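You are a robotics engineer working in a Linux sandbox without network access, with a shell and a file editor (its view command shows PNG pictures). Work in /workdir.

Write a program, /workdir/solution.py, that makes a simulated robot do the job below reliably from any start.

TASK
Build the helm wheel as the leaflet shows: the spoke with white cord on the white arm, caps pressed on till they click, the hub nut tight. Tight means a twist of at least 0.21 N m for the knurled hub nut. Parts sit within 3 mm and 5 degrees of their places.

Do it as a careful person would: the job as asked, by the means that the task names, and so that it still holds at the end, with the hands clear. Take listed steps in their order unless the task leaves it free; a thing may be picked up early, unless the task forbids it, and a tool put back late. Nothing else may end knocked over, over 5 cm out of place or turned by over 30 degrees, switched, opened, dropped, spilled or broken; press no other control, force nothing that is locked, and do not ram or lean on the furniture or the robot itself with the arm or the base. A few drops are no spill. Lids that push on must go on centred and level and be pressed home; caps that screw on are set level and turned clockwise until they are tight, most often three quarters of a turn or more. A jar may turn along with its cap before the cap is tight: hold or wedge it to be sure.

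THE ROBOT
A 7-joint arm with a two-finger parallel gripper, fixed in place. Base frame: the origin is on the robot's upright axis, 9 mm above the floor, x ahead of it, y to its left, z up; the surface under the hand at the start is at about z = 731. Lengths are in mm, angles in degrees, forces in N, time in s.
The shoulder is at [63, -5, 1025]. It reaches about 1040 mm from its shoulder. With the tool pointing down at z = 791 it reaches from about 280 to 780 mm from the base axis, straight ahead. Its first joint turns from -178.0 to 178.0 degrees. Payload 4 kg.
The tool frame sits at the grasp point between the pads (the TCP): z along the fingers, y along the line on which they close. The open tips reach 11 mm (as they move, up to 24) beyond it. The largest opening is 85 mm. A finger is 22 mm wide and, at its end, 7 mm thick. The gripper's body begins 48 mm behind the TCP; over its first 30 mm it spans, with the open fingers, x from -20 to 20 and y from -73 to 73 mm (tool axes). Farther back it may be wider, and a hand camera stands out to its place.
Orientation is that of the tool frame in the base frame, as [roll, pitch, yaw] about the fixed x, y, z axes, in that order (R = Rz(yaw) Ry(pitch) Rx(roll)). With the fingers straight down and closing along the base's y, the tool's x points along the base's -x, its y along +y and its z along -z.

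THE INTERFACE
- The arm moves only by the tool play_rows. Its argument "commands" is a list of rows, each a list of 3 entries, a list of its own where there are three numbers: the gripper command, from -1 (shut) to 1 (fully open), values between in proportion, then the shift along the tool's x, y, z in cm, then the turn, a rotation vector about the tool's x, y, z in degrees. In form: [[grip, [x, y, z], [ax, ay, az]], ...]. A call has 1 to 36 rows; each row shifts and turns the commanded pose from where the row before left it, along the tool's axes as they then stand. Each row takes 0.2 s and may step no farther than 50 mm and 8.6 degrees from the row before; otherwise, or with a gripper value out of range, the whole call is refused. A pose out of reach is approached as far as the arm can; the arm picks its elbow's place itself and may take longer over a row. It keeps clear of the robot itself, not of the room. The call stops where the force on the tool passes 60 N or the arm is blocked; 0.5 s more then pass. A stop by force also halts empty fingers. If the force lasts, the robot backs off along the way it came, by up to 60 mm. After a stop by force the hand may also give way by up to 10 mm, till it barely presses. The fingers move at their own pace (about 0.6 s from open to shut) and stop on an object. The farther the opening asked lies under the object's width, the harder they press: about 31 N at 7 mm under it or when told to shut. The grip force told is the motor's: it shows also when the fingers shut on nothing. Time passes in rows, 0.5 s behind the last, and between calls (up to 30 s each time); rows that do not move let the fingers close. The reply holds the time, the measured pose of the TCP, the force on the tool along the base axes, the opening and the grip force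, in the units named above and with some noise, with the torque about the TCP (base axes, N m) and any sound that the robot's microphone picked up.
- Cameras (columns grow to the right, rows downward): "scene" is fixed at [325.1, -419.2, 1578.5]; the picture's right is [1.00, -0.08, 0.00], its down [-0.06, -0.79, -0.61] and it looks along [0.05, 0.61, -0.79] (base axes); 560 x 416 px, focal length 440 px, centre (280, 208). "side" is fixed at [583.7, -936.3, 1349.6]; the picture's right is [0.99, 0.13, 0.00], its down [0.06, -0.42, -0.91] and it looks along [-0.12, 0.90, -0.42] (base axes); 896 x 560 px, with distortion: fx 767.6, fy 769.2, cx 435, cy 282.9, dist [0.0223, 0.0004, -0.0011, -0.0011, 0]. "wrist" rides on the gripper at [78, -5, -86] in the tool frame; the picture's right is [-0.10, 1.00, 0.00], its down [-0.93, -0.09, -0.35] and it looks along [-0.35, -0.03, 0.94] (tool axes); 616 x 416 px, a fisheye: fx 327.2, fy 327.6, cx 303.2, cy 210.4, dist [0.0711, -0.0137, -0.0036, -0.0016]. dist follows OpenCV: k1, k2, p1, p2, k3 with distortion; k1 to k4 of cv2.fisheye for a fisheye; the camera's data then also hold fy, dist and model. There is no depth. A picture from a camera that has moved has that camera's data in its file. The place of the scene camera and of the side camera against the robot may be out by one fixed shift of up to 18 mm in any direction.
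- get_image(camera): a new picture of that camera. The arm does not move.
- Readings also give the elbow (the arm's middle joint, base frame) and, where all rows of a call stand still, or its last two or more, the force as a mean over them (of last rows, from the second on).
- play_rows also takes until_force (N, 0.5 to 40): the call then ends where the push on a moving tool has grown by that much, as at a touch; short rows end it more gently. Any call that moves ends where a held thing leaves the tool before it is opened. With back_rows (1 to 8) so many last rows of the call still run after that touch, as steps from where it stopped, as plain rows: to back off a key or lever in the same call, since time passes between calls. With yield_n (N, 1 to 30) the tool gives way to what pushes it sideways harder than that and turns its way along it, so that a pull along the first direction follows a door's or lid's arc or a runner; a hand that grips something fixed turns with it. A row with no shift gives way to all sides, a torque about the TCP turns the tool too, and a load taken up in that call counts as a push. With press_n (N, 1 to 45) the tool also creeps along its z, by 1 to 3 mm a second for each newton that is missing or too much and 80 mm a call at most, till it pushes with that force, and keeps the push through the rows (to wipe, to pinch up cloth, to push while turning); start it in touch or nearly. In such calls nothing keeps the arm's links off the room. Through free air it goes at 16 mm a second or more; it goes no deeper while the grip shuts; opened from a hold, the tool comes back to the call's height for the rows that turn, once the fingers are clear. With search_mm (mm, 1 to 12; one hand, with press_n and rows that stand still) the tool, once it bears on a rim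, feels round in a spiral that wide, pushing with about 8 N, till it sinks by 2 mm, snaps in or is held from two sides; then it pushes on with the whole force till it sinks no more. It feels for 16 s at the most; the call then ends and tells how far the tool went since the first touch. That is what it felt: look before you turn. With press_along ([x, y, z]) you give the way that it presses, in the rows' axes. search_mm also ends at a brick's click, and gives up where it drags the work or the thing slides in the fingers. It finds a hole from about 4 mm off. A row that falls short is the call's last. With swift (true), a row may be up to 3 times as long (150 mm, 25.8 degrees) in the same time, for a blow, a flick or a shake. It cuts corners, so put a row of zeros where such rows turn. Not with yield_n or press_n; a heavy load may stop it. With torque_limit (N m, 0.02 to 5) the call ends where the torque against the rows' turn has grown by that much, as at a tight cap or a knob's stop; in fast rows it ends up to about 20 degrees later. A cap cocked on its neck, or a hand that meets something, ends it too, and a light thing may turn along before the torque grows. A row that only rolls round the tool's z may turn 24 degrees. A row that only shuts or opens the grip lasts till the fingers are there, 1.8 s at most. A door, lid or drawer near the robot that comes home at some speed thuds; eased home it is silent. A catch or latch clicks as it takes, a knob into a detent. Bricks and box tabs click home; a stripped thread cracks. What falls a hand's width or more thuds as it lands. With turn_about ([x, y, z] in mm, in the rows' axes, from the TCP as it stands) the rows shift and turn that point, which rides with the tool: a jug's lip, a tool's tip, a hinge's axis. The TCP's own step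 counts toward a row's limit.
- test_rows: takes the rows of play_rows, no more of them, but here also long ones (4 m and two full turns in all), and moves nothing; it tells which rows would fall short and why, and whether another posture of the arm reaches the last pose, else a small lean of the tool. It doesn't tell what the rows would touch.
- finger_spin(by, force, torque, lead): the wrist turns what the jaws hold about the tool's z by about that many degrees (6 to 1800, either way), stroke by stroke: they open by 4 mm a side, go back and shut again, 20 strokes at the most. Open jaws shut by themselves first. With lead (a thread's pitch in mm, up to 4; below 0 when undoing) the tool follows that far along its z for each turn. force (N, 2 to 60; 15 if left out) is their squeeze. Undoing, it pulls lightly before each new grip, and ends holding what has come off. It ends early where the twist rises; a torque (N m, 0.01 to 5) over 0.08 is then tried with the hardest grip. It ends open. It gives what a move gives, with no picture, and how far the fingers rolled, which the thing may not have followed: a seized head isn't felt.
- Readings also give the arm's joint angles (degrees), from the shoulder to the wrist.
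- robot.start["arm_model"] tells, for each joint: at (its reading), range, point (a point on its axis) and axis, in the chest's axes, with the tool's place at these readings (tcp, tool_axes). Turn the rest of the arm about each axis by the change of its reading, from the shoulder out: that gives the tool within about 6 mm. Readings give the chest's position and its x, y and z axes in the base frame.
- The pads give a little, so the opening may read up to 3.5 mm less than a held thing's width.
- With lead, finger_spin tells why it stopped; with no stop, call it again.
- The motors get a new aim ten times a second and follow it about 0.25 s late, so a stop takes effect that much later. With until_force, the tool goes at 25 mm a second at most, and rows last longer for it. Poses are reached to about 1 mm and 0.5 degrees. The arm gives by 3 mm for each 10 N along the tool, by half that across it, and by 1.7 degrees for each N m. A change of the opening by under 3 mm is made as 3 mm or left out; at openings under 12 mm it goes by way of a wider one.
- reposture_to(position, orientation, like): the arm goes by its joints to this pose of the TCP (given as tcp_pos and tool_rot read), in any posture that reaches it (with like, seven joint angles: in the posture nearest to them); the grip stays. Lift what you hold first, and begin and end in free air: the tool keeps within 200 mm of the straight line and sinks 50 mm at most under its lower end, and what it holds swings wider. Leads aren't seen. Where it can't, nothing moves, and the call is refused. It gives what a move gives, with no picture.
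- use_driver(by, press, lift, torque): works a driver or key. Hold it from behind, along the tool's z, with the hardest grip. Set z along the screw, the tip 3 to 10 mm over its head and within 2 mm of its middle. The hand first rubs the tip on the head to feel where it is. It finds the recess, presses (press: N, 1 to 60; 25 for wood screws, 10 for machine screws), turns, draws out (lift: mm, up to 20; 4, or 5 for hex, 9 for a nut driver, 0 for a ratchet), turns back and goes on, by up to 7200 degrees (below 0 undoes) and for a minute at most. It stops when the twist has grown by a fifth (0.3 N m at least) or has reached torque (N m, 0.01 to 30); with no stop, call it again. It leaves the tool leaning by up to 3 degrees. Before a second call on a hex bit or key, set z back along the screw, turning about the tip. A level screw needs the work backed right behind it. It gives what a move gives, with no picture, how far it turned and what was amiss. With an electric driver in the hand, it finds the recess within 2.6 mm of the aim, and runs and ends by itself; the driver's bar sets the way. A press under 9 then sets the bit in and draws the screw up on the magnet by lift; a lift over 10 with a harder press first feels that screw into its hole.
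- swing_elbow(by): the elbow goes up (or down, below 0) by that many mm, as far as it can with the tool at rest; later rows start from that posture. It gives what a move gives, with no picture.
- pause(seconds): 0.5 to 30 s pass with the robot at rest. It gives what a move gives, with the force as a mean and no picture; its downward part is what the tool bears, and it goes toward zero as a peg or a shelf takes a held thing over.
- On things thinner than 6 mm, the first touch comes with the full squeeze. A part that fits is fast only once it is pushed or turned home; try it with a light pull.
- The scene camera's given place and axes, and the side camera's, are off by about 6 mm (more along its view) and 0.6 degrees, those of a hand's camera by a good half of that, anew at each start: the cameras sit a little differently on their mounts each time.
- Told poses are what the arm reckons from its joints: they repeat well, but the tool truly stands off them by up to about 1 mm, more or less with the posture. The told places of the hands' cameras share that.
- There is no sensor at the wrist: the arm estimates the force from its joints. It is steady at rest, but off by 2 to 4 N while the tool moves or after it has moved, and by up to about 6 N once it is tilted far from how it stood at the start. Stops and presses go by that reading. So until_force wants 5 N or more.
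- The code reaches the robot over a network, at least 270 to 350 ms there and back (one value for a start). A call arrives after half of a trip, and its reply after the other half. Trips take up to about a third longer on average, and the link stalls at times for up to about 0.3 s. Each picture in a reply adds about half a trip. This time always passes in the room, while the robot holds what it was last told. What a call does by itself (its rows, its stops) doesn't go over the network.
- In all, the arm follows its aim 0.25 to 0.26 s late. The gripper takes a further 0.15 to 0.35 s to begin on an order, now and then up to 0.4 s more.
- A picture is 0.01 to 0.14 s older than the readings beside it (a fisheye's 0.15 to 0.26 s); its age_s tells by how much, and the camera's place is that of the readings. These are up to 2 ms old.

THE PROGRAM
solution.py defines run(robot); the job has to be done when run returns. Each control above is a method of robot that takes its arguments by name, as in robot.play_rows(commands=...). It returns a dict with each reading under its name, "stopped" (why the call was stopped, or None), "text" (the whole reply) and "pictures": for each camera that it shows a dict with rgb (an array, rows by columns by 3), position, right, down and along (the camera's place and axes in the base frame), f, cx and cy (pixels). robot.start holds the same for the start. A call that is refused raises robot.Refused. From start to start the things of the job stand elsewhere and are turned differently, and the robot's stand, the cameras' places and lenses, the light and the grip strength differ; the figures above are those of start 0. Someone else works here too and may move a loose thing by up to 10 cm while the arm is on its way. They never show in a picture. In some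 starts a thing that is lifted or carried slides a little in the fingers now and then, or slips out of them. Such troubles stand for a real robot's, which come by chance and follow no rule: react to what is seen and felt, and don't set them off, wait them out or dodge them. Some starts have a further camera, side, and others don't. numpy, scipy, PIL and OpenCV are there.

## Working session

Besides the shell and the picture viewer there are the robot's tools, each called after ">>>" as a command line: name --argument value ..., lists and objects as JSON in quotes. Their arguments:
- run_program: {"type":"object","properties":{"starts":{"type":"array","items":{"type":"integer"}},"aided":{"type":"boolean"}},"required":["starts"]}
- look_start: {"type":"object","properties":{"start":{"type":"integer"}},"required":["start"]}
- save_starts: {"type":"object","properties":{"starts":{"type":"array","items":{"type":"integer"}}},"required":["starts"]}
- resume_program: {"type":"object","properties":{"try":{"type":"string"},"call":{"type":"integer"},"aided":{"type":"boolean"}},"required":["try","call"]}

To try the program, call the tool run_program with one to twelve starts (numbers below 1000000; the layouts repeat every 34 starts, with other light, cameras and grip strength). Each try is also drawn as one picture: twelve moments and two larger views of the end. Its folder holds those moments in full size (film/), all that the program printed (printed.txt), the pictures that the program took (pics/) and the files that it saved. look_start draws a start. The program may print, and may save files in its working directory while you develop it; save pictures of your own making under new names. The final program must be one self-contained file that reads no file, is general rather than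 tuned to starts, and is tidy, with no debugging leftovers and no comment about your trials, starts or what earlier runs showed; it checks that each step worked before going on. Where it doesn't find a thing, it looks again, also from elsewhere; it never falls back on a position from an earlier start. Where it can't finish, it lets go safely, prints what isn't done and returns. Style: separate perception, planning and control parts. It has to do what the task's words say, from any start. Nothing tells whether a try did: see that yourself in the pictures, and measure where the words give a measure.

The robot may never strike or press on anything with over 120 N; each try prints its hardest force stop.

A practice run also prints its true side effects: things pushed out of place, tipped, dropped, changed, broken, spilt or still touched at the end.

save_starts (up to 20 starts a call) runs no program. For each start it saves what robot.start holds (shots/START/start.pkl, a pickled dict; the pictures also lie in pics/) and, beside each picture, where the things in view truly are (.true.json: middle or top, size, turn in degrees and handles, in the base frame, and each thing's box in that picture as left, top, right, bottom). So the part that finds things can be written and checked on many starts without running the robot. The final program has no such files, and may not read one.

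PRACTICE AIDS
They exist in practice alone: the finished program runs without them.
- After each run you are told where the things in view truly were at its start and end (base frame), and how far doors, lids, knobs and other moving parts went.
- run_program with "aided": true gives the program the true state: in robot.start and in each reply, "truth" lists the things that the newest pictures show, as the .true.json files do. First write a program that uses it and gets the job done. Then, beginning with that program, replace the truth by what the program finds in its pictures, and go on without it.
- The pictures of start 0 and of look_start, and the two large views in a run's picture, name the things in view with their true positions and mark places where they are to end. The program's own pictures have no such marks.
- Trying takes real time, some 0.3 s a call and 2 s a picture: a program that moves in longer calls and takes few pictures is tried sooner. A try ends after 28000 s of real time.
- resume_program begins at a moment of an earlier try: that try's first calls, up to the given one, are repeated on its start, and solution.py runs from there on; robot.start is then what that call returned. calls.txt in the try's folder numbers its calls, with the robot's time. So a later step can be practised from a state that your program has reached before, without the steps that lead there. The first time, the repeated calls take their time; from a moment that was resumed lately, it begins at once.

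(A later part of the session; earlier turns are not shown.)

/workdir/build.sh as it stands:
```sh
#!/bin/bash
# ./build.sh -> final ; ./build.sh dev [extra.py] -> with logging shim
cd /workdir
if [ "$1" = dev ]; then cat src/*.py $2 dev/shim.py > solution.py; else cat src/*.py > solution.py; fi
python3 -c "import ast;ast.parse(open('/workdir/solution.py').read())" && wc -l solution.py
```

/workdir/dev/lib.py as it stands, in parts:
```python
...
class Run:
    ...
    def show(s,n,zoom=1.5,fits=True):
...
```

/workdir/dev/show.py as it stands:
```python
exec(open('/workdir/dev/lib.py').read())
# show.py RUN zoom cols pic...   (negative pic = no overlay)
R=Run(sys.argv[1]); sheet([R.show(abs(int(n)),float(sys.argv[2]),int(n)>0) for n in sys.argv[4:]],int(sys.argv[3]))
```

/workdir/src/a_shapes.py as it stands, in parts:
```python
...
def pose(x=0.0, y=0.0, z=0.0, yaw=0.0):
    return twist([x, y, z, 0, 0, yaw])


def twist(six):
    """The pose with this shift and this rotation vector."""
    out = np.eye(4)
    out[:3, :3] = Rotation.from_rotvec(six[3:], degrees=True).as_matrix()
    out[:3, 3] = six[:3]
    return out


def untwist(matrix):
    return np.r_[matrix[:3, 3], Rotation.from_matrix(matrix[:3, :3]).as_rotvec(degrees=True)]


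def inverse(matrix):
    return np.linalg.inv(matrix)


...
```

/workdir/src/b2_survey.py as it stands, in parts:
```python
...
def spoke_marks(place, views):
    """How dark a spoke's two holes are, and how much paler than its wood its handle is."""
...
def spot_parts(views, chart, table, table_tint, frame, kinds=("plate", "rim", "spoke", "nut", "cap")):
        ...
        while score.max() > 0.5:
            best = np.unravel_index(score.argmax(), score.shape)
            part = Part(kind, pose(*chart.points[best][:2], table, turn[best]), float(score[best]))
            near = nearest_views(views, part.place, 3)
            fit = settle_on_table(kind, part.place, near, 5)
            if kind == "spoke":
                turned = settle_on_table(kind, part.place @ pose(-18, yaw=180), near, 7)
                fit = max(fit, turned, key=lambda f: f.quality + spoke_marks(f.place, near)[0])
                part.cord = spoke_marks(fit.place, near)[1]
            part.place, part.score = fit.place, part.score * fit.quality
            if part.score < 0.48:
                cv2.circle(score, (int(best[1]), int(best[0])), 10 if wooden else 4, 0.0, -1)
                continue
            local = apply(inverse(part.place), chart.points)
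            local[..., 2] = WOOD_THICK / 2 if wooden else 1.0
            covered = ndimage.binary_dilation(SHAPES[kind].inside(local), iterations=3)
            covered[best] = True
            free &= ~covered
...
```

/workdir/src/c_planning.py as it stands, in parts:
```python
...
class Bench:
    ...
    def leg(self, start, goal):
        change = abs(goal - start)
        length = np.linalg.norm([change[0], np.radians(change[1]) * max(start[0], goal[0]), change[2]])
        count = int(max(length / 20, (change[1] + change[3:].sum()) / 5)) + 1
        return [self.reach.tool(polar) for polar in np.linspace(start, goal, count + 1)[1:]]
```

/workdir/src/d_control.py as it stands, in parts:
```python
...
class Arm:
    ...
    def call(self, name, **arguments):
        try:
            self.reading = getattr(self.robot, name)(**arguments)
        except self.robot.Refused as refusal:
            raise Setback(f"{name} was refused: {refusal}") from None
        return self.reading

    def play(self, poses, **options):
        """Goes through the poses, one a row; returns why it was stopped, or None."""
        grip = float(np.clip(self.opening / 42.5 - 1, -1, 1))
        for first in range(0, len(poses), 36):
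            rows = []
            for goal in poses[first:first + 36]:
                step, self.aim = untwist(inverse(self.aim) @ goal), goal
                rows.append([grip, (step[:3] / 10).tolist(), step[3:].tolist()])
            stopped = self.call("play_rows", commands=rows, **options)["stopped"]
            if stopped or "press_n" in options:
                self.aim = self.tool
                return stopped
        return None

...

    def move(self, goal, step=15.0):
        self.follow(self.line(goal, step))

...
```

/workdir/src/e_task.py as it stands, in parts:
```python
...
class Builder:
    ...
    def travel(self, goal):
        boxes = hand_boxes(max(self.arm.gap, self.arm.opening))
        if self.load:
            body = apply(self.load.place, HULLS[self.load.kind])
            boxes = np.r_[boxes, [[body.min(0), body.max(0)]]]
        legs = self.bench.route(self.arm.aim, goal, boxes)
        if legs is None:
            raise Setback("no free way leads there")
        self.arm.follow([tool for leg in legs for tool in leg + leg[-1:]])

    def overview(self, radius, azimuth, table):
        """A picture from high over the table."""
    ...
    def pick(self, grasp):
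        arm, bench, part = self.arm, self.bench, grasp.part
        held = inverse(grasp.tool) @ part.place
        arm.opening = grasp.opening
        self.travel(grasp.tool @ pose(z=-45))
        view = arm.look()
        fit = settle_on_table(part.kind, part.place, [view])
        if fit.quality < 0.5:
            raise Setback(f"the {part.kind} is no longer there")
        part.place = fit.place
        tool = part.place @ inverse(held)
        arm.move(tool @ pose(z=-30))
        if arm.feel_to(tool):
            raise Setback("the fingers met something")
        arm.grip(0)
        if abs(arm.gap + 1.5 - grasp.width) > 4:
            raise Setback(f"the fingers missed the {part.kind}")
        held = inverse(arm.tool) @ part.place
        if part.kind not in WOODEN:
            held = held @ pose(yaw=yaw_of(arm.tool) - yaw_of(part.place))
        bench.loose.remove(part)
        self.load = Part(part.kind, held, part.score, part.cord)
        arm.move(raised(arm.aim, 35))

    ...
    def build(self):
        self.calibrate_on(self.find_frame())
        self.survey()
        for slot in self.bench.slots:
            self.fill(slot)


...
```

View /workdir/tmp/a.png

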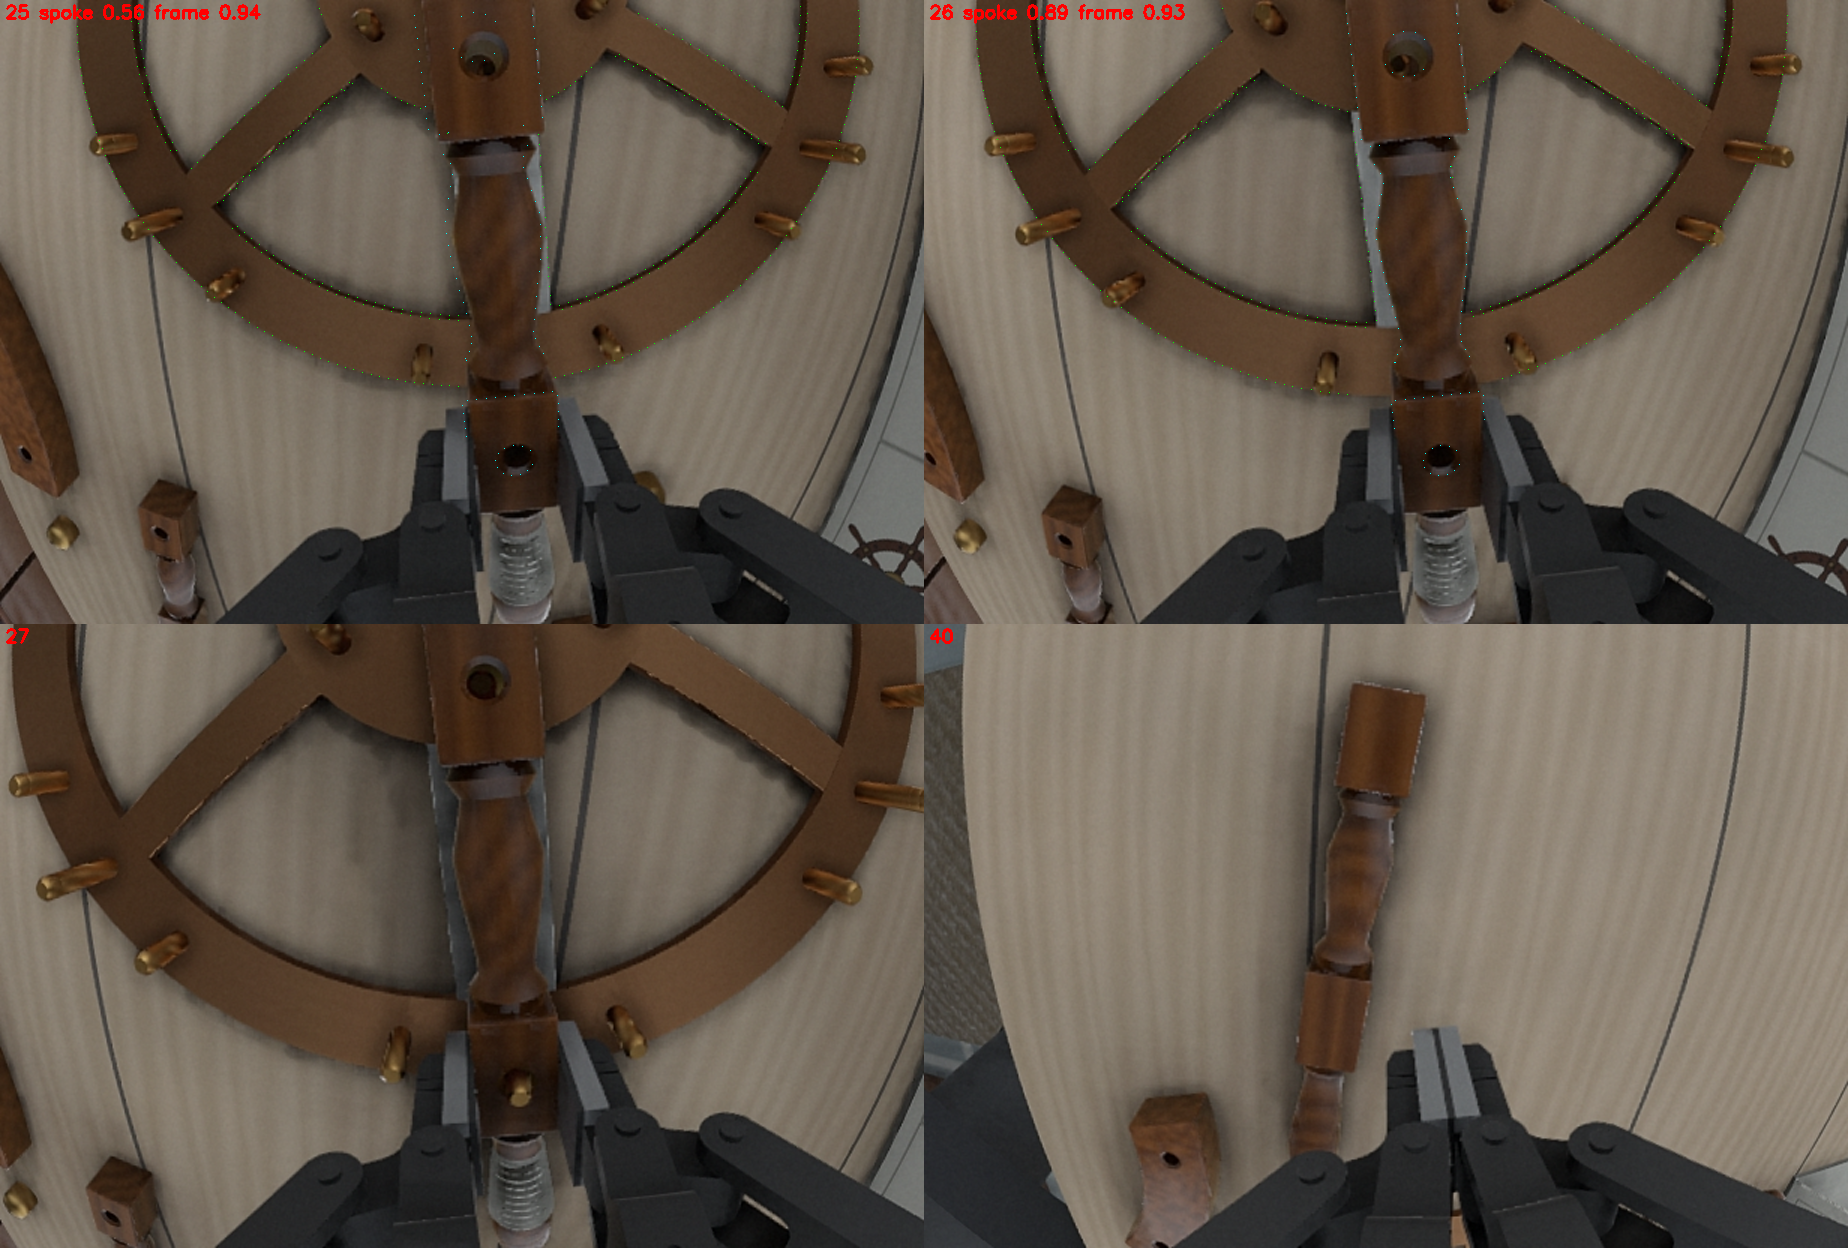

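```bash
cd /workdir && python3 - <<'E'
def sub(f,a,b):
    s=open(f).read(); assert a in s,(f,a); open(f,'w').write(s.replace(a,b,1))
sub('src/d_control.py','''                step, self.aim = untwist(inverse(self.aim) @ goal), goal
''','''                step = untwist(inverse(self.aim) @ goal).round(1)
                self.aim = self.aim @ twist(step)
''')
sub('src/d_control.py','''    def move(self''','''    def raise_elbow(self):
        if abs(self.reading["joint angles"][2]) > 35:
            self.call("swing_elbow", by=300)

    def move(self''')
sub('src/e_task.py','''leg + leg[-1:]])
''','''leg + leg[-1:]])
        self.arm.raise_elbow()
''')
sub('src/e_task.py','''        bench.loose.remove(part)
''','''        held = pose(y=-held[1, 3]) @ held
        bench.loose.remove(part)
''')
sub('src/b2_survey.py','''                part.cord = spoke_marks(fit.place, near)[1]
''','''                holes, part.cord = spoke_marks(fit.place, near)
                part.score *= 1 if holes > 0.2 else 0.1
''')
E
cat > dev/sub.py <<'E'
def sub(f,a,b):
    f='/workdir/src/'+f if '/' not in f else f
    s=open(f).read(); assert s.count(a)==1,(f,a,s.count(a)); open(f,'w').write(s.replace(a,b,1))
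E
./build.sh dev
```

```text
1349 solution.py
```

>>> run_program --starts '[0,9,22,1,3,4]' --aided true

```text
start 0: the program ran to its end; ended at 1419 s after 707 calls; force stops 0; side effects: none; picture: runs/009_start0/film.png
truly, at the start (base frame, mm): wheel frame middle [349.0, 392.0, 758.0], turned -40.0 degrees; king spoke middle [351.0, 667.0, 741.0], turned -134.0 degrees; spoke middle [51.0, 482.0, 741.0], turned -66.0 degrees; spoke middle [427.0, 89.0, 741.0], turned -62.0 degrees; spoke middle [141.0, 550.0, 741.0], turned -42.0 degrees; spoke middle [145.0, 665.0, 741.0], turned -68.0 degrees; spoke middle [330.0, 782.0, 741.0], turned -174.0 degrees; rim piece middle [295.0, 157.0, 741.0], turned -40.0 degrees; rim piece middle [119.0, 470.0, 741.0], turned -66.0 degrees; rim piece middle [569.0, -8.0, 741.0], turned 143.0 degrees; rim piece middle [504.0, -52.0, 741.0], turned 130.0 degrees; rim piece middle [600.0, 190.0, 741.0], turned -67.0 degrees; rim piece middle [658.0, 223.0, 741.0], turned -67.0 degrees; hub plate middle [740.0, 94.0, 739.0], turned 52.0 degrees; pin cap middle [490.0, -115.0, 738.0], turned -130.0 degrees; pin cap middle [562.0, -174.0, 738.0], turned 177.0 degrees
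truly, at the end (base frame, mm): wheel frame middle [349.0, 391.0, 758.0], turned -41.0 degrees; king spoke middle [433.0, 319.0, 745.0], turned -41.0 degrees; spoke middle [454.0, 428.0, 745.0], turned 19.0 degrees; spoke middle [264.0, 464.0, 745.0], turned 139.0 degrees; spoke middle [370.0, 500.0, 745.0], turned 79.0 degrees; spoke middle [244.0, 355.0, 745.0], turned -161.0 degrees; spoke middle [328.0, 282.0, 745.0], turned -101.0 degrees; rim piece middle [388.0, 281.0, 745.0], turned -161.0 degrees; rim piece middle [463.0, 369.0, 745.0], turned -100.0 degrees; rim piece middle [425.0, 480.0, 745.0], turned -41.0 degrees; rim piece middle [310.0, 501.0, 745.0], turned 19.0 degrees; rim piece middle [234.0, 413.0, 745.0], turned 80.0 degrees; rim piece middle [273.0, 303.0, 745.0], turned 139.0 degrees; hub plate middle [740.0, 94.0, 739.0], turned 52.0 degrees; pin cap middle [441.0, 312.0, 763.0], turned -18.0 degrees; pin cap middle [562.0, -174.0, 738.0], turned 177.0 degrees
spoke 1: stopped in row 17: the held thing left the tool; the commanded pose is now the measured one
spoke 5: the fingers missed the spoke
spoke 5: the fingers missed the spoke
cap 1: the arm fell short
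cap 1: stopped in row 15: the held thing left the tool; the commanded pose is now the measured one
cap 1: the arm fell short
r = g(s, *a, **k)
             ~^^^^^^^^^^^^
  File "solution.py", line 1282, in build
    self.fill(slot)
    ~~~~~~~~~^^^^^^
  File "solution.py", line 1331, in f
    try: r = g(s, *a, **k)
             ~^^^^^^^^^^^^
  File "solution.py", line 1275, in fill
    self.arm.move(raised(self.arm.aim, 50))
    ~~~~~~~~~~~~~^^^^^^^^^^^^^^^^^^^^^^^^^^
  File "solution.py", line 1050, in move
    self.follow(self.line(goal, step))
    ~~~~~~~~~~~^^^^^^^^^^^^^^^^^^^^^^^
  File "solution.py", line 1043, in follow
    raise Setback(stopped or "the arm fell short")
<run_path>.Setback: the arm fell short

start 9: the program ran to its end; ended at 2035 s after 951 calls; force stops 0; side effects: wh cap5 is still touched; picture: runs/009_start9/film.png
truly, at the start (base frame, mm): wheel frame middle [386.0, 69.0, 759.0], turned 178.0 degrees; king spoke middle [729.0, 349.0, 742.0], turned -50.0 degrees; spoke middle [708.0, -364.0, 742.0], turned -100.0 degrees; spoke middle [375.0, 347.0, 742.0], turned -95.0 degrees; spoke middle [449.0, 400.0, 742.0], turned 89.0 degrees; spoke middle [334.0, 353.0, 742.0], turned 86.0 degrees; spoke middle [633.0, 155.0, 742.0], turned 81.0 degrees; rim piece middle [330.0, -531.0, 742.0], turned -156.0 degrees; rim piece middle [358.0, -292.0, 742.0], turned -88.0 degrees; rim piece middle [479.0, -342.0, 742.0], turned 174.0 degrees; rim piece middle [317.0, -189.0, 742.0], turned 10.0 degrees; rim piece middle [518.0, -229.0, 742.0], turned 90.0 degrees; rim piece middle [515.0, 326.0, 742.0], turned 101.0 degrees; hub plate middle [514.0, -547.0, 740.0], turned 174.0 degrees; pin cap middle [298.0, -296.0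, 739.0], turned -172.0 degrees; pin cap middle [545.0, -298.0, 739.0], turned -91.0 degrees
truly, at the end (base frame, mm): wheel frame middle [386.0, 68.0, 759.0], turned 178.0 degrees; king spoke middle [712.0, 338.0, 742.0], turned -81.0 degrees; spoke middle [334.0, 167.0, 746.0], turned 117.0 degrees; spoke middle [445.0, 162.0, 746.0], turned 57.0 degrees; spoke middle [326.0, -26.0, 746.0], turned -122.0 degrees; spoke middle [497.0, 64.0, 746.0], turned -2.0 degrees; spoke middle [437.0, -31.0, 746.0], turned -63.0 degrees; rim piece middle [330.0, -531.0, 742.0], turned -156.0 degrees; rim piece middle [485.0, 6.0, 746.0], turned -122.0 degrees; rim piece middle [381.0, -48.0, 746.0], turned 177.0 degrees; rim piece middle [489.0, 122.0, 746.0], turned -62.0 degrees; rim piece middle [287.0, 130.0, 746.0], turned 57.0 degrees; rim piece middle [391.0, 185.0, 746.0], turned -2.0 degrees; hub plate middle [514.0, -547.0, 740.0], turned 174.0 degrees; pin cap middle [298.0, -296.0, 739.0], turned -172.0 degrees; pin cap middle [545.0, -298.0, 739.0], turned -91.0 degrees
king spoke: no room on the table
king spoke: nothing to grasp
king spoke: nothing to grasp
king spoke: nothing to grasp
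king spoke: nothing to grasp
king spoke: nothing to grasp
rim piece 1: no room on the table
rim piece 1: no room on the table
rim piece 1: no room on the table
rim piece 1: no room on the table
rim piece 1: the rim is no longer there
rim piece 1: no room on the table
  ~~~~~~~~~^^^^^^
  File "solution.py", line 1331, in f
    try: r = g(s, *a, **k)
             ~^^^^^^^^^^^^
  File "solution.py", line 1268, in fill
    return self.seat(slot)
           ~~~~~~~~~^^^^^^
  File "solution.py", line 1331, in f
    try: r = g(s, *a, **k)
             ~^^^^^^^^^^^^
  File "solution.py", line 1229, in seat
    self.travel(raised(bench.seat(slot) @ turn @ inverse(load.place), rise))
                       ~~~~~~~~~~~~~~~~~^~~~~~
ValueError: matmul: Input operand 1 does not have enough dimensions (has 0, gufunc core with signature (n?,k),(k,m?)->(n?,m?) requires 1)

start 22: the program ran to its end; ended at 5205 s after 2488 calls; force stops 0; side effects: none; picture: runs/009_start22/film.png
truly, at the start (base frame, mm): wheel frame middle [524.0, 66.0, 770.0], turned -98.0 degrees; king spoke middle [638.0, 432.0, 753.0], turned 89.0 degrees; spoke middle [305.0, 446.0, 753.0], turned -86.0 degrees; spoke middle [397.0, -240.0, 753.0], turned -84.0 degrees; spoke middle [392.0, 460.0, 753.0], turned 75.0 degrees; spoke middle [524.0, -445.0, 753.0], turned -53.0 degrees; spoke middle [483.0, 389.0, 753.0], turned -67.0 degrees; rim piece middle [450.0, 231.0, 753.0], turned -171.0 degrees; rim piece middle [445.0, -204.0, 753.0], turned -82.0 degrees; rim piece middle [505.0, -253.0, 753.0], turned -93.0 degrees; rim piece middle [646.0, -217.0, 753.0], turned 92.0 degrees; rim piece middle [518.0, 433.0, 753.0], turned 106.0 degrees; rim piece middle [746.0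, -168.0, 753.0], turned 151.0 degrees; hub plate middle [811.0, -325.0, 751.0], turned -140.0 degrees; pin cap middle [470.0, -463.0, 750.0], turned 80.0 degrees; pin cap middle [684.0, -340.0, 750.0], turned -20.0 degrees
truly, at the end (base frame, mm): wheel frame middle [524.0, 65.0, 770.0], turned -99.0 degrees; king spoke middle [506.0, -45.0, 757.0], turned -99.0 degrees; spoke middle [541.0, 174.0, 757.0], turned 81.0 degrees; spoke middle [437.0, 134.0, 757.0], turned 141.0 degrees; spoke middle [628.0, 105.0, 757.0], turned 21.0 degrees; spoke middle [610.0, -5.0, 757.0], turned -39.0 degrees; spoke middle [420.0, 25.0, 757.0], turned -159.0 degrees; rim piece middle [639.0, 47.0, 757.0], turned -99.0 degrees; rim piece middle [409.0, 82.0, 757.0], turned 82.0 degrees; rim piece middle [482.0, 173.0, 757.0], turned 21.0 degrees; rim piece middle [451.0, -26.0, 757.0], turned 141.0 degrees; rim piece middle [597.0, 156.0, 757.0], turned -38.0 degrees; rim piece middle [566.0, -44.0, 757.0], turned -159.0 degrees; hub plate middle [524.0, 65.0, 775.0], turned -73.0 degrees; pin cap middle [540.0, -32.0, 751.0], turned 138.0 degrees; pin cap middle [505.0, -55.0, 774.0], turned 45.0 degrees
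cap 1: the arm fell short
cap 1: the arm fell short
cap 1: the arm fell short
cap 1: the arm fell short
cap 1: the arm fell short
cap 1: the cap is no longer there
cap 2: the arm fell short
cap 2: the cap is no longer there
cap 2: the cap is no longer there
cap 2: the cap is no longer there
cap 2: the cap is no longer there
cap 2: the cap is no longer there
cap 3: the cap is no longer there
cap 3: the cap is no longer there
cap 3: nothing to grasp
cap 3: the cap is no longer there
cap 3: the cap is no longer there
cap 3: the cap is no longer there
cap 4: the cap is no longer there
cap 4: the cap is no longer there
cap 4: nothing to grasp
cap 4: the cap is no longer there
cap 4: the cap is no longer there
cap 4: the cap is no longer there
cap 5: the cap is no longer there
cap 5: the cap is no longer there
cap 5: the cap is no longer there
cap 5: the cap is no longer there
cap 5: the cap is no longer there
cap 5: the cap is no longer there
cap 6: the cap is no longer there
cap 6: the cap is no longer there
cap 6: the cap is no longer there
cap 6: the cap is no longer there
cap 6: the cap is no longer there
cap 6: the cap is no longer there

start 1: the program ran to its end; ended at 2015 s after 1005 calls; force stops 0; side effects: none; picture: runs/009_start1/film.png
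truly, at the start (base frame, mm): wheel frame middle [316.0, 414.0, 765.0], turned 132.0 degrees; king spoke middle [290.0, 731.0, 748.0], turned 54.0 degrees; spoke middle [108.0, 339.0, 748.0], turned -43.0 degrees; spoke middle [510.0, 166.0, 748.0], turned -46.0 degrees; spoke middle [82.0, 541.0, 748.0], turned 46.0 degrees; spoke middle [700.0, 301.0, 748.0], turned 138.0 degrees; spoke middle [2.0, 641.0, 748.0], turned -32.0 degrees; rim piece middle [394.0, 95.0, 748.0], turned -50.0 degrees; rim piece middle [199.0, 548.0, 748.0], turned -141.0 degrees; rim piece middle [67.0, 806.0, 748.0], turned -72.0 degrees; rim piece middle [553.0, 212.0, 748.0], turned -37.0 degrees; rim piece middle [539.0, 291.0, 748.0], turned -29.0 degrees; rim piece middle [465.0, 125.0, 748.0], turned 136.0 degrees; hub plate middle [581.0, 41.0, 746.0], turned -144.0 degrees; pin cap middle [643.0, -21.0, 745.0], turned -107.0 degrees; pin cap middle [423.0, 289.0, 745.0], turned -117.0 degrees
truly, at the end (base frame, mm): wheel frame middle [315.0, 413.0, 765.0], turned 132.0 degrees; king spoke middle [263.0, 730.0, 748.0], turned 27.0 degrees; spoke middle [350.0, 519.0, 752.0], turned 72.0 degrees; spoke middle [390.0, 330.0, 752.0], turned -48.0 degrees; spoke middle [206.0, 391.0, 752.0], turned -168.0 degrees; spoke middle [424.0, 436.0, 752.0], turned 11.0 degrees; spoke middle [281.0, 308.0, 752.0], turned -108.0 degrees; rim piece middle [402.0, 491.0, 752.0], turned -48.0 degrees; rim piece middle [229.0, 336.0, 752.0], turned 132.0 degrees; rim piece middle [291.0, 527.0, 752.0], turned 11.0 degrees; rim piece middle [426.0, 377.0, 752.0], turned -108.0 degrees; rim piece middle [204.0, 450.0, 752.0], turned 72.0 degrees; rim piece middle [339.0, 300.0, 752.0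], turned -168.0 degrees; hub plate middle [581.0, 41.0, 746.0], turned -144.0 degrees; pin cap middle [223.0, 538.0, 745.0], turned 34.0 degrees; pin cap middle [387.0, 247.0, 745.0], turned -162.0 degrees
king spoke: the rim is no longer there
king spoke: stopped in row 4: the held thing left the tool; the commanded pose is now the measured one
king spoke: nothing to grasp
king spoke: nothing to grasp
king spoke: nothing to grasp
king spoke: nothing to grasp
spoke 4: stopped in row 8: the held thing left the tool; the commanded pose is now the measured one
spoke 5: stopped in row 3: the held thing left the tool; the commanded pose is now the measured one
cap 1: the arm fell short
cap 1: the arm fell short
cap 1: the fingers met something
cap 1: the arm fell short
r = g(s, *a, **k)
             ~^^^^^^^^^^^^
  File "solution.py", line 1282, in build
    self.fill(slot)
    ~~~~~~~~~^^^^^^
  File "solution.py", line 1331, in f
    try: r = g(s, *a, **k)
             ~^^^^^^^^^^^^
  File "solution.py", line 1275, in fill
    self.arm.move(raised(self.arm.aim, 50))
    ~~~~~~~~~~~~~^^^^^^^^^^^^^^^^^^^^^^^^^^
  File "solution.py", line 1050, in move
    self.follow(self.line(goal, step))
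    ~~~~~~~~~~~^^^^^^^^^^^^^^^^^^^^^^^
  File "solution.py", line 1043, in follow
    raise Setback(stopped or "the arm fell short")
<run_path>.Setback: the arm fell short

start 3: the program ran to its end; ended at 5024 s after 2439 calls; force stops 0; side effects: none; picture: runs/009_start3/film.png
truly, at the start (base frame, mm): wheel frame middle [429.0, 424.0, 761.0], turned -67.0 degrees; king spoke middle [329.0, 615.0, 744.0], turned -147.0 degrees; spoke middle [72.0, 470.0, 744.0], turned -47.0 degrees; spoke middle [793.0, 143.0, 744.0], turned 23.0 degrees; spoke middle [328.0, 213.0, 744.0], turned -84.0 degrees; spoke middle [203.0, 682.0, 744.0], turned -58.0 degrees; spoke middle [69.0, 581.0, 744.0], turned 117.0 degrees; rim piece middle [191.0, 602.0, 744.0], turned 125.0 degrees; rim piece middle [477.0, 73.0, 744.0], turned -57.0 degrees; rim piece middle [533.0, 106.0, 744.0], turned -61.0 degrees; rim piece middle [574.0, 151.0, 744.0], turned -60.0 degrees; rim piece middle [482.0, 756.0, 744.0], turned 17.0 degrees; rim piece middle [639.0, 10.0, 744.0], turned 177.0 degrees; hub plate middle [797.0, 22.0, 742.0], turned 38.0 degrees; pin cap middle [506.0, -66.0, 741.0], turned 139.0 degrees; pin cap middle [731.0, 54.0, 741.0], turned 11.0 degrees
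truly, at the end (base frame, mm): wheel frame middle [428.0, 423.0, 761.0], turned -67.0 degrees; king spoke middle [471.0, 320.0, 748.0], turned -67.0 degrees; spoke middle [386.0, 525.0, 748.0], turned 113.0 degrees; spoke middle [361.0, 334.0, 748.0], turned -127.0 degrees; spoke middle [495.0, 511.0, 753.0], turned 53.0 degrees; spoke middle [318.0, 436.0, 748.0], turned 173.0 degrees; spoke middle [539.0, 409.0, 748.0], turned -7.0 degrees; rim piece middle [536.0, 468.0, 748.0], turned -67.0 degrees; rim piece middle [443.0, 538.0, 748.0], turned -7.0 degrees; rim piece middle [321.0, 377.0, 748.0], turned 113.0 degrees; rim piece middle [336.0, 492.0, 748.0], turned 53.0 degrees; rim piece middle [414.0, 307.0, 748.0], turned 173.0 degrees; rim piece middle [521.0, 352.0, 748.0], turned -127.0 degrees; hub plate middle [429.0, 423.0, 767.0], turned 92.0 degrees; pin cap middle [432.0, 309.0, 766.0], turned -96.0 degrees; pin cap middle [479.0, 254.0, 741.0], turned 167.0 degrees
king spoke: the nut is no longer there
cap 1: the arm fell short
cap 1: the arm fell short
cap 1: the arm fell short
cap 1: the arm fell short
cap 1: the arm fell short
cap 1: the arm fell short
cap 2: nothing to grasp
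cap 2: nothing to grasp
cap 2: nothing to grasp
cap 2: nothing to grasp
cap 2: nothing to grasp
cap 2: nothing to grasp
cap 3: nothing to grasp
cap 3: nothing to grasp
cap 3: nothing to grasp
cap 3: nothing to grasp
cap 3: nothing to grasp
cap 3: nothing to grasp
cap 4: nothing to grasp
cap 4: nothing to grasp
cap 4: nothing to grasp
cap 4: nothing to grasp
cap 4: nothing to grasp
cap 4: nothing to grasp
cap 5: nothing to grasp
cap 5: nothing to grasp
cap 5: nothing to grasp
cap 5: nothing to grasp
cap 5: nothing to grasp
cap 5: nothing to grasp
cap 6: nothing to grasp
cap 6: nothing to grasp
cap 6: nothing to grasp
cap 6: nothing to grasp
cap 6: nothing to grasp
cap 6: nothing to grasp

start 4: the program ran to its end; ended at 60 s after 26 calls; force stops 0; side effects: none; picture: runs/009_start4/film.png
truly, at the start (base frame, mm): wheel frame middle [387.0, 464.0, 775.0], turned 124.0 degrees; king spoke middle [169.0, 577.0, 758.0], turned 116.0 degrees; spoke middle [484.0, 219.0, 758.0], turned -118.0 degrees; spoke middle [95.0, 580.0, 758.0], turned -61.0 degrees; spoke middle [202.0, 624.0, 758.0], turned 120.0 degrees; spoke middle [236.0, 678.0, 758.0], turned -41.0 degrees; spoke middle [436.0, 762.0, 758.0], turned -133.0 degrees; rim piece middle [479.0, 8.0, 758.0], turned -52.0 degrees; rim piece middle [51.0, 517.0, 758.0], turned 109.0 degrees; rim piece middle [558.0, 87.0, 758.0], turned -29.0 degrees; rim piece middle [605.0, 132.0, 758.0], turned -54.0 degrees; rim piece middle [607.0, 252.0, 758.0], turned -70.0 degrees; rim piece middle [736.0, 213.0, 758.0], turned -88.0 degrees; hub plate middle [755.0, 33.0, 756.0], turned 93.0 degrees; pin cap middle [370.0, 127.0, 755.0], turned 41.0 degrees; pin cap middle [631.0, 29.0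, 755.0], turned 163.0 degrees
truly, at the end (base frame, mm): wheel frame middle [389.0, 367.0, 775.0], turned 124.0 degrees; king spoke middle [169.0, 577.0, 758.0], turned 116.0 degrees; spoke middle [484.0, 219.0, 758.0], turned -118.0 degrees; spoke middle [95.0, 580.0, 758.0], turned -61.0 degrees; spoke middle [202.0, 624.0, 758.0], turned 120.0 degrees; spoke middle [236.0, 678.0, 758.0], turned -41.0 degrees; spoke middle [436.0, 762.0, 758.0], turned -133.0 degrees; rim piece middle [479.0, 8.0, 758.0], turned -52.0 degrees; rim piece middle [51.0, 517.0, 758.0], turned 109.0 degrees; rim piece middle [558.0, 87.0, 758.0], turned -29.0 degrees; rim piece middle [605.0, 132.0, 758.0], turned -54.0 degrees; rim piece middle [607.0, 252.0, 758.0], turned -70.0 degrees; rim piece middle [736.0, 213.0, 758.0], turned -88.0 degrees; hub plate middle [755.0, 33.0, 756.0], turned 93.0 degrees; pin cap middle [370.0, 127.0, 755.0], turned 41.0 degrees; pin cap middle [631.0, 29.0, 755.0], turned 163.0 degrees
ot))
         ~~~~^^^^^^^^^^^^^
  File "solution.py", line 1286, in run
    Builder(robot).build()
    ~~~~~~~~~~~~~~~~~~~~^^
  File "solution.py", line 1331, in f
    try: r = g(s, *a, **k)
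             ~^^^^^^^^^^^^
  File "solution.py", line 1279, in build
    self.calibrate_on(self.find_frame())
    ~~~~~~~~~~~~~~~~~^^^^^^^^^^^^^^^^^^^
  File "solution.py", line 1331, in f
    try: r = g(s, *a, **k)
             ~^^^^^^^^^^^^
  File "solution.py", line 1151, in calibrate_on
    raise Setback("the wheel frame could not be measured")
<run_path>.Setback: the wheel frame could not be measured
```

```bash
cd /workdir
cat > dev/lg.sh <<'E'
#!/bin/bash
# lg.sh RUN 'from-regex' nlines [width]
sed -n "/$2/,\$p" $(ls -d /workdir/runs/*$1 | tail -1)/out.txt | grep -v -e ' pause ' -e swing_elbow | sed -E 's/ q\[[^]]*\]//; s/mean force: \[[^]]*\] //; s/play_rows/pr/; s/\| STOP.*/STOP/; s/; the commanded pose is now the measured one//; s/the force on the tool changed by as much as/force/' | head -$3 | cut -c1-${4:-260}
E
chmod +x dev/lg.sh; dev/lg.sh 009_start22 '== fill cap 1' 30 330; dev/lg.sh 009_start22 '== seat hub nut' 30 520
```

```text
== fill cap 1 (741s)
== pick grasp(cap@682,-339/0 s0.91 sq=1 cost=1 open=32 polar=[709. -29. 771.  -0.  -0.  -1.]) (741s)
#356 pr n=24 g=32 d=[369.6 118.9 19.4] | t664.3 [683.5 -338.4 818.5] [-180.0 -0.4 -30.0] F[-1.6 -1.0 0.9] M[0.07 -0.24 0.18] gap31.7 gf0.0 
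#358 PIC 84
   fit cap pic 84 q 0.92 n 85 [ 0.23 -0.61 -0.   -0.    0.    0.  ] 0.0s
#359 pr n=2 g=32 d=[0.5 0.4 15.0] | t667.3 [682.8 -339.1 802.3] [179.9 -0.3 -30.0] F[-0.3 0.1 2.5] M[0.05 -0.02 0.26] gap31.7 gf0.0 
#360 pr until_force=8.0 n=7 g=32 d=[0.1 0.0 30.0] | t669.5 [683.2 -339.0 772.1] [179.9 -0.3 -30.0] F[0.1 0.2 3.4] M[-0.05 -0.04 -0.01] gap31.7 gf0.0 
#361 pr n=1 g=0 d=[0.0 0.0 0.0] | t671.1 [683.3 -339.1 772.6] [179.9 -0.4 -30.0] F[0.2 0.3 3.8] M[0.0 0.04 0.03] gap15.5 gf42.5 
#362 pr n=3 g=0 d=[0.0 0.0 -35.0] | t672.5 [682.1 -339.7 807.5] [179.9 -0.3 -30.0] F[-1.4 -0.8 2.6] M[0.17 -0.23 0.31] gap15.5 gf42.9 
== seat cap 1 (751s)
#363 pr n=20 g=0 d=[-175.7 -287.9 -7.5] | t677.4 [504.5 -53.8 814.1] [179.7 -0.5 36.6] F[-0.9 -0.9 1.0] M[0.15 -0.16 0.25] gap15.5 gf42.7 
#365 PIC 85
   fit cap pic 85 q 1.00 n 34 [ 0.53 -0.21  0.1   0.    0.1  -0.  ] 0.0s
   fit wheel pic 85 q 0.81 n 1639 [ 1.16  0.18 -0.3   0.34 -0.04 -0.5 ] 0.1s
#366 pr n=1 g=0 d=[-1.5 0.0 6.6] | t680.2 [503.3 -54.7 806.9] [179.3 -0.8 36.1] F[-0.6 -1.6 2.3] M[0.13 -0.14 0.15] gap15.5 gf42.5 
#368 PIC 86
   fit cap pic 86 q 1.00 n 34 [ 0.24 -0.02  0.08  0.   -0.09 -0.  ] 0.0s
   fit wheel pic 86 q 0.79 n 1556 [ 1.08  0.21 -0.19  0.3  -0.14 -0.47] 0.1s
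#369 pr n=1 g=0 d=[-0.3 0.1 -0.1] | t683.2 [503.8 -54.5 807.4] [179.7 -0.6 36.0] F[-0.8 -2.0 2.1] M[0.36 -0.18 0.21] gap15.5 gf42.6 
#370 pr until_force=8.0 n=5 g=0 d=[-0.1 -0.1 14.0] | t685.0 [503.7 -54.6 797.9] [179.7 -0.5 36.0] F[-0.7 -1.0 2.7] M[0.28 -0.28 0.15] gap15.5 gf42.7 stopped in row 5: force was asked; the commanded pose now lies on the row's line as far along as the tool got STOP
#373 PIC 87
#374 pr press_n=10 n=4 g=0 d=[0.0 0.0 0.0] | t689.7 [504.0 -55.0 797.7] [179.5 -0.7 36.0] F[-1.8 -0.9 9.6] M[0.21 -0.3 0.17] gap15.5 gf43.0 
#375 pr press_n=20 n=4 g=0 d=[0.0 0.0 0.0] | t691.3 [504.1 -54.5 796.8] [179.7 -0.7 36.1] F[-4.7 0.2 19.8] M[0.33 -0.18 0.23] gap15.5 gf42.8 heard: snap 
#376 pr press_n=30 n=4 g=0 d=[0.0 0.0 0.0] | t692.9 [504.1 -54.5 796.8] [179.6 -0.7 36.1] F[-7.6 0.5 30.3] M[0.29 -0.08 0.24] gap15.5 gf42.6 
#377 pr press_n=45 n=4 g=0 d=[0.0 0.0 0.0] | t694.5 [504.2 -54.5 796.7] [179.4 -0.8 36.1] F[-13.4 1.6 45.0] M[0.27 -0.06 0.23] gap15.5 gf42.3 
#379 PIC 88
== let_go (825s)
#380 pr n=1 g=24 d=[0.0 0.0 0.0] | t698.5 [503.9 -54.4 796.5] [179.4 -0.8 36.1] F[-1.4 -0.4 1.5] M[0.09 -0.33 0.16] gap23.0 gf0.0 
#381 pr n=4 g=24 d=[0.0 0.0 -45.0] | t700.1 [503.1 -55.1 820.7] [179.7 -0.6 36.1] F[-0.8 0.6 1.5] M[-0.02 -0.15 0.05] gap23.0 gf0.3 
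== SETBACK in let_go the arm fell short
== seat hub nut (4650s)
#2469 pr n=36 g=0 d=[-173.3 -556.5 -28.7] | t5056.0 [527.0 50.5 835.2] [-179.7 0.0 4.1] F[0.8 0.3 0.2] M[0.06 0.07 0.16] gap32.0 gf42.4 
#2470 pr n=4 g=0 d=[-4.5 -14.9 2.4] | t5057.6 [522.0 65.1 832.7] [-179.5 0.1 6.4] F[0.9 0.8 1.3] M[-0.06 0.01 0.06] gap32.0 gf42.7 
#2472 PIC 689
   fit nut pic 689 q 0.77 n 116 [ 1.02 -0.2   0.87  0.   -1.45 -0.  ] 0.0s
   fit wheel pic 689 q 0.80 n 1923 [ 1.31  0.03 -0.2   0.17  0.21 -0.48] 0.2s
#2473 pr n=1 g=0 d=[-0.5 0.9 6.3] | t5060.6 [521.2 64.2 826.1] [180.0 1.2 6.1] F[1.6 -0.3 2.1] M[0.12 0.16 0.05] gap32.0 gf42.8 
#2475 PIC 690
   fit nut pic 690 q 0.83 n 119 [ 0.55  0.01  0.5  -0.   -1.03 -0.  ] 0.0s
   fit wheel pic 690 q 0.77 n 1908 [ 1.22  0.11  0.    0.16  0.1  -0.47] 0.3s
#2476 pr n=1 g=0 d=[0.4 -0.1 -0.2] | t5063.6 [521.6 64.5 826.5] [-179.7 2.8 5.6] F[0.7 -1.6 2.0] M[0.34 0.01 0.04] gap32.0 gf42.1 
#2477 pr until_force=8.0 n=8 g=0 d=[1.1 0.0 22.0] | t5065.5 [522.6 64.3 819.1] [-179.7 2.7 5.5] F[1.0 -1.0 3.2] M[0.25 -0.04 0.13] gap32.0 gf43.2 stopped in row 6: force was asked; the commanded pose now lies on the row's line as far along as the tool got STOP
#2480 PIC 691
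#2481 finger_spin by=1800 force=15 torque=0.3 lead=1.75 | t5135.8 [524.1 63.5 817.1] [-178.5 -2.6 155.4] F[0.9 1.2 3.3] M[-0.13 -0.18 0.0] gap47.9 gf0.0 fingers rolled: 930.0 strokes: 6 
#2483 PIC 692
#2484 finger_spin by=1800 force=15 torque=0.3 lead=1.75 | t5199.6 [524.0 63.8 816.0] [-179.6 -2.7 155.1] F[1.3 0.8 2.9] M[-0.12 0.12 0.12] gap48.2 gf0.0 fingers rolled: 720.0 strokes: 5 
== let_go (5201s)
#2485 pr n=1 g=38 d=[0.0 0.0 0.0] | t5201.0 [524.0 63.8 816.1] [-179.6 -2.7 155.1] F[1.3 0.9 2.9] M[-0.1 0.13 0.1] gap38.5 gf0.1 
#2486 pr n=4 g=38 d=[0.0 0.0 -45.0] | t5202.6 [525.4 63.2 860.4] [-179.6 -2.6 155.2] F[0.6 0.1 0.9] M[-0.05 -0.18 -0.01] gap38.5 gf0.0 
#2488 PIC 693
   fit wheel pic 693 q 0.85 n 2271 [ 0.94  1.18 -0.47 -0.1   0.12 -0.42] 0.3s
END 5206s {'call': 2488, 'pic': 693}
```

```bash
cd /workdir && python3 dev/show.py 009_start22 1.5 2 688 -691 -692 693; grep finger_spin runs/009_start3/out.txt; dev/lg.sh 009_start22 '== seat hub plate' 14 200 | tail -5
```

```text
#2432 finger_spin by=1800 force=15 torque=0.3 lead=1.75 | t4956.3 [427.6 422.6 806.8] [179.4 -1.3 -148.0] F[-1.7 0.1 -0.8] mean force: [-1.38 -0.55 -0.52] M[-0.15 0.0 0.04] gap47.2 gf0.1 q[68.0 52.4 37.4 79.5 -34.4 60.9 -171.9] fingers rolled: 920.0 strokes: 6 
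#2435 finger_spin by=1800 force=15 torque=0.3 lead=1.75 | t5019.1 [428.4 422.6 803.6] [179.2 -0.7 -148.4] F[-1.0 0.0 -0.7] mean force: [-0.78 -0.08 -0.58] M[-0.09 0.09 -0.11] gap47.2 gf0.1 q[68.3 52.4 37.8 80.4 -35.4 59.7 -171.4] fingers rolled: 720.0 strokes: 5 
#2453 pr n=1 g=0 d=[0.0 0.6 -0.3] | t5019.9 [522.0 64.1 832.7] [-179.5 -0.4 6.0] F[0.1 -0.1 -0.1] M[0.03 -0.18 0.12] gap29.2 gf42.5 
#2454 pr until_force=8.0 n=13 g=0 d=[-0.1 0.3 38.0] | t5023.6 [522.8 64.4 798.9] [-179.5 -0.4 6.0] F[-0.4 1.5 0.6] M[-0.07 -0.11 0.01] gap29.2 gf42.8 stopped in row 13: force was asked; the commanded 
#2457 PIC 686
== let_go (4632s)
#2458 pr n=1 g=36 d=[0.0 0.0 0.0] | t5028.1 [523.0 64.4 799.3] [-179.5 -0.4 6.0] F[-0.2 1.6 3.6] M[-0.19 -0.07 0.09] gap36.0 gf0.0 
```

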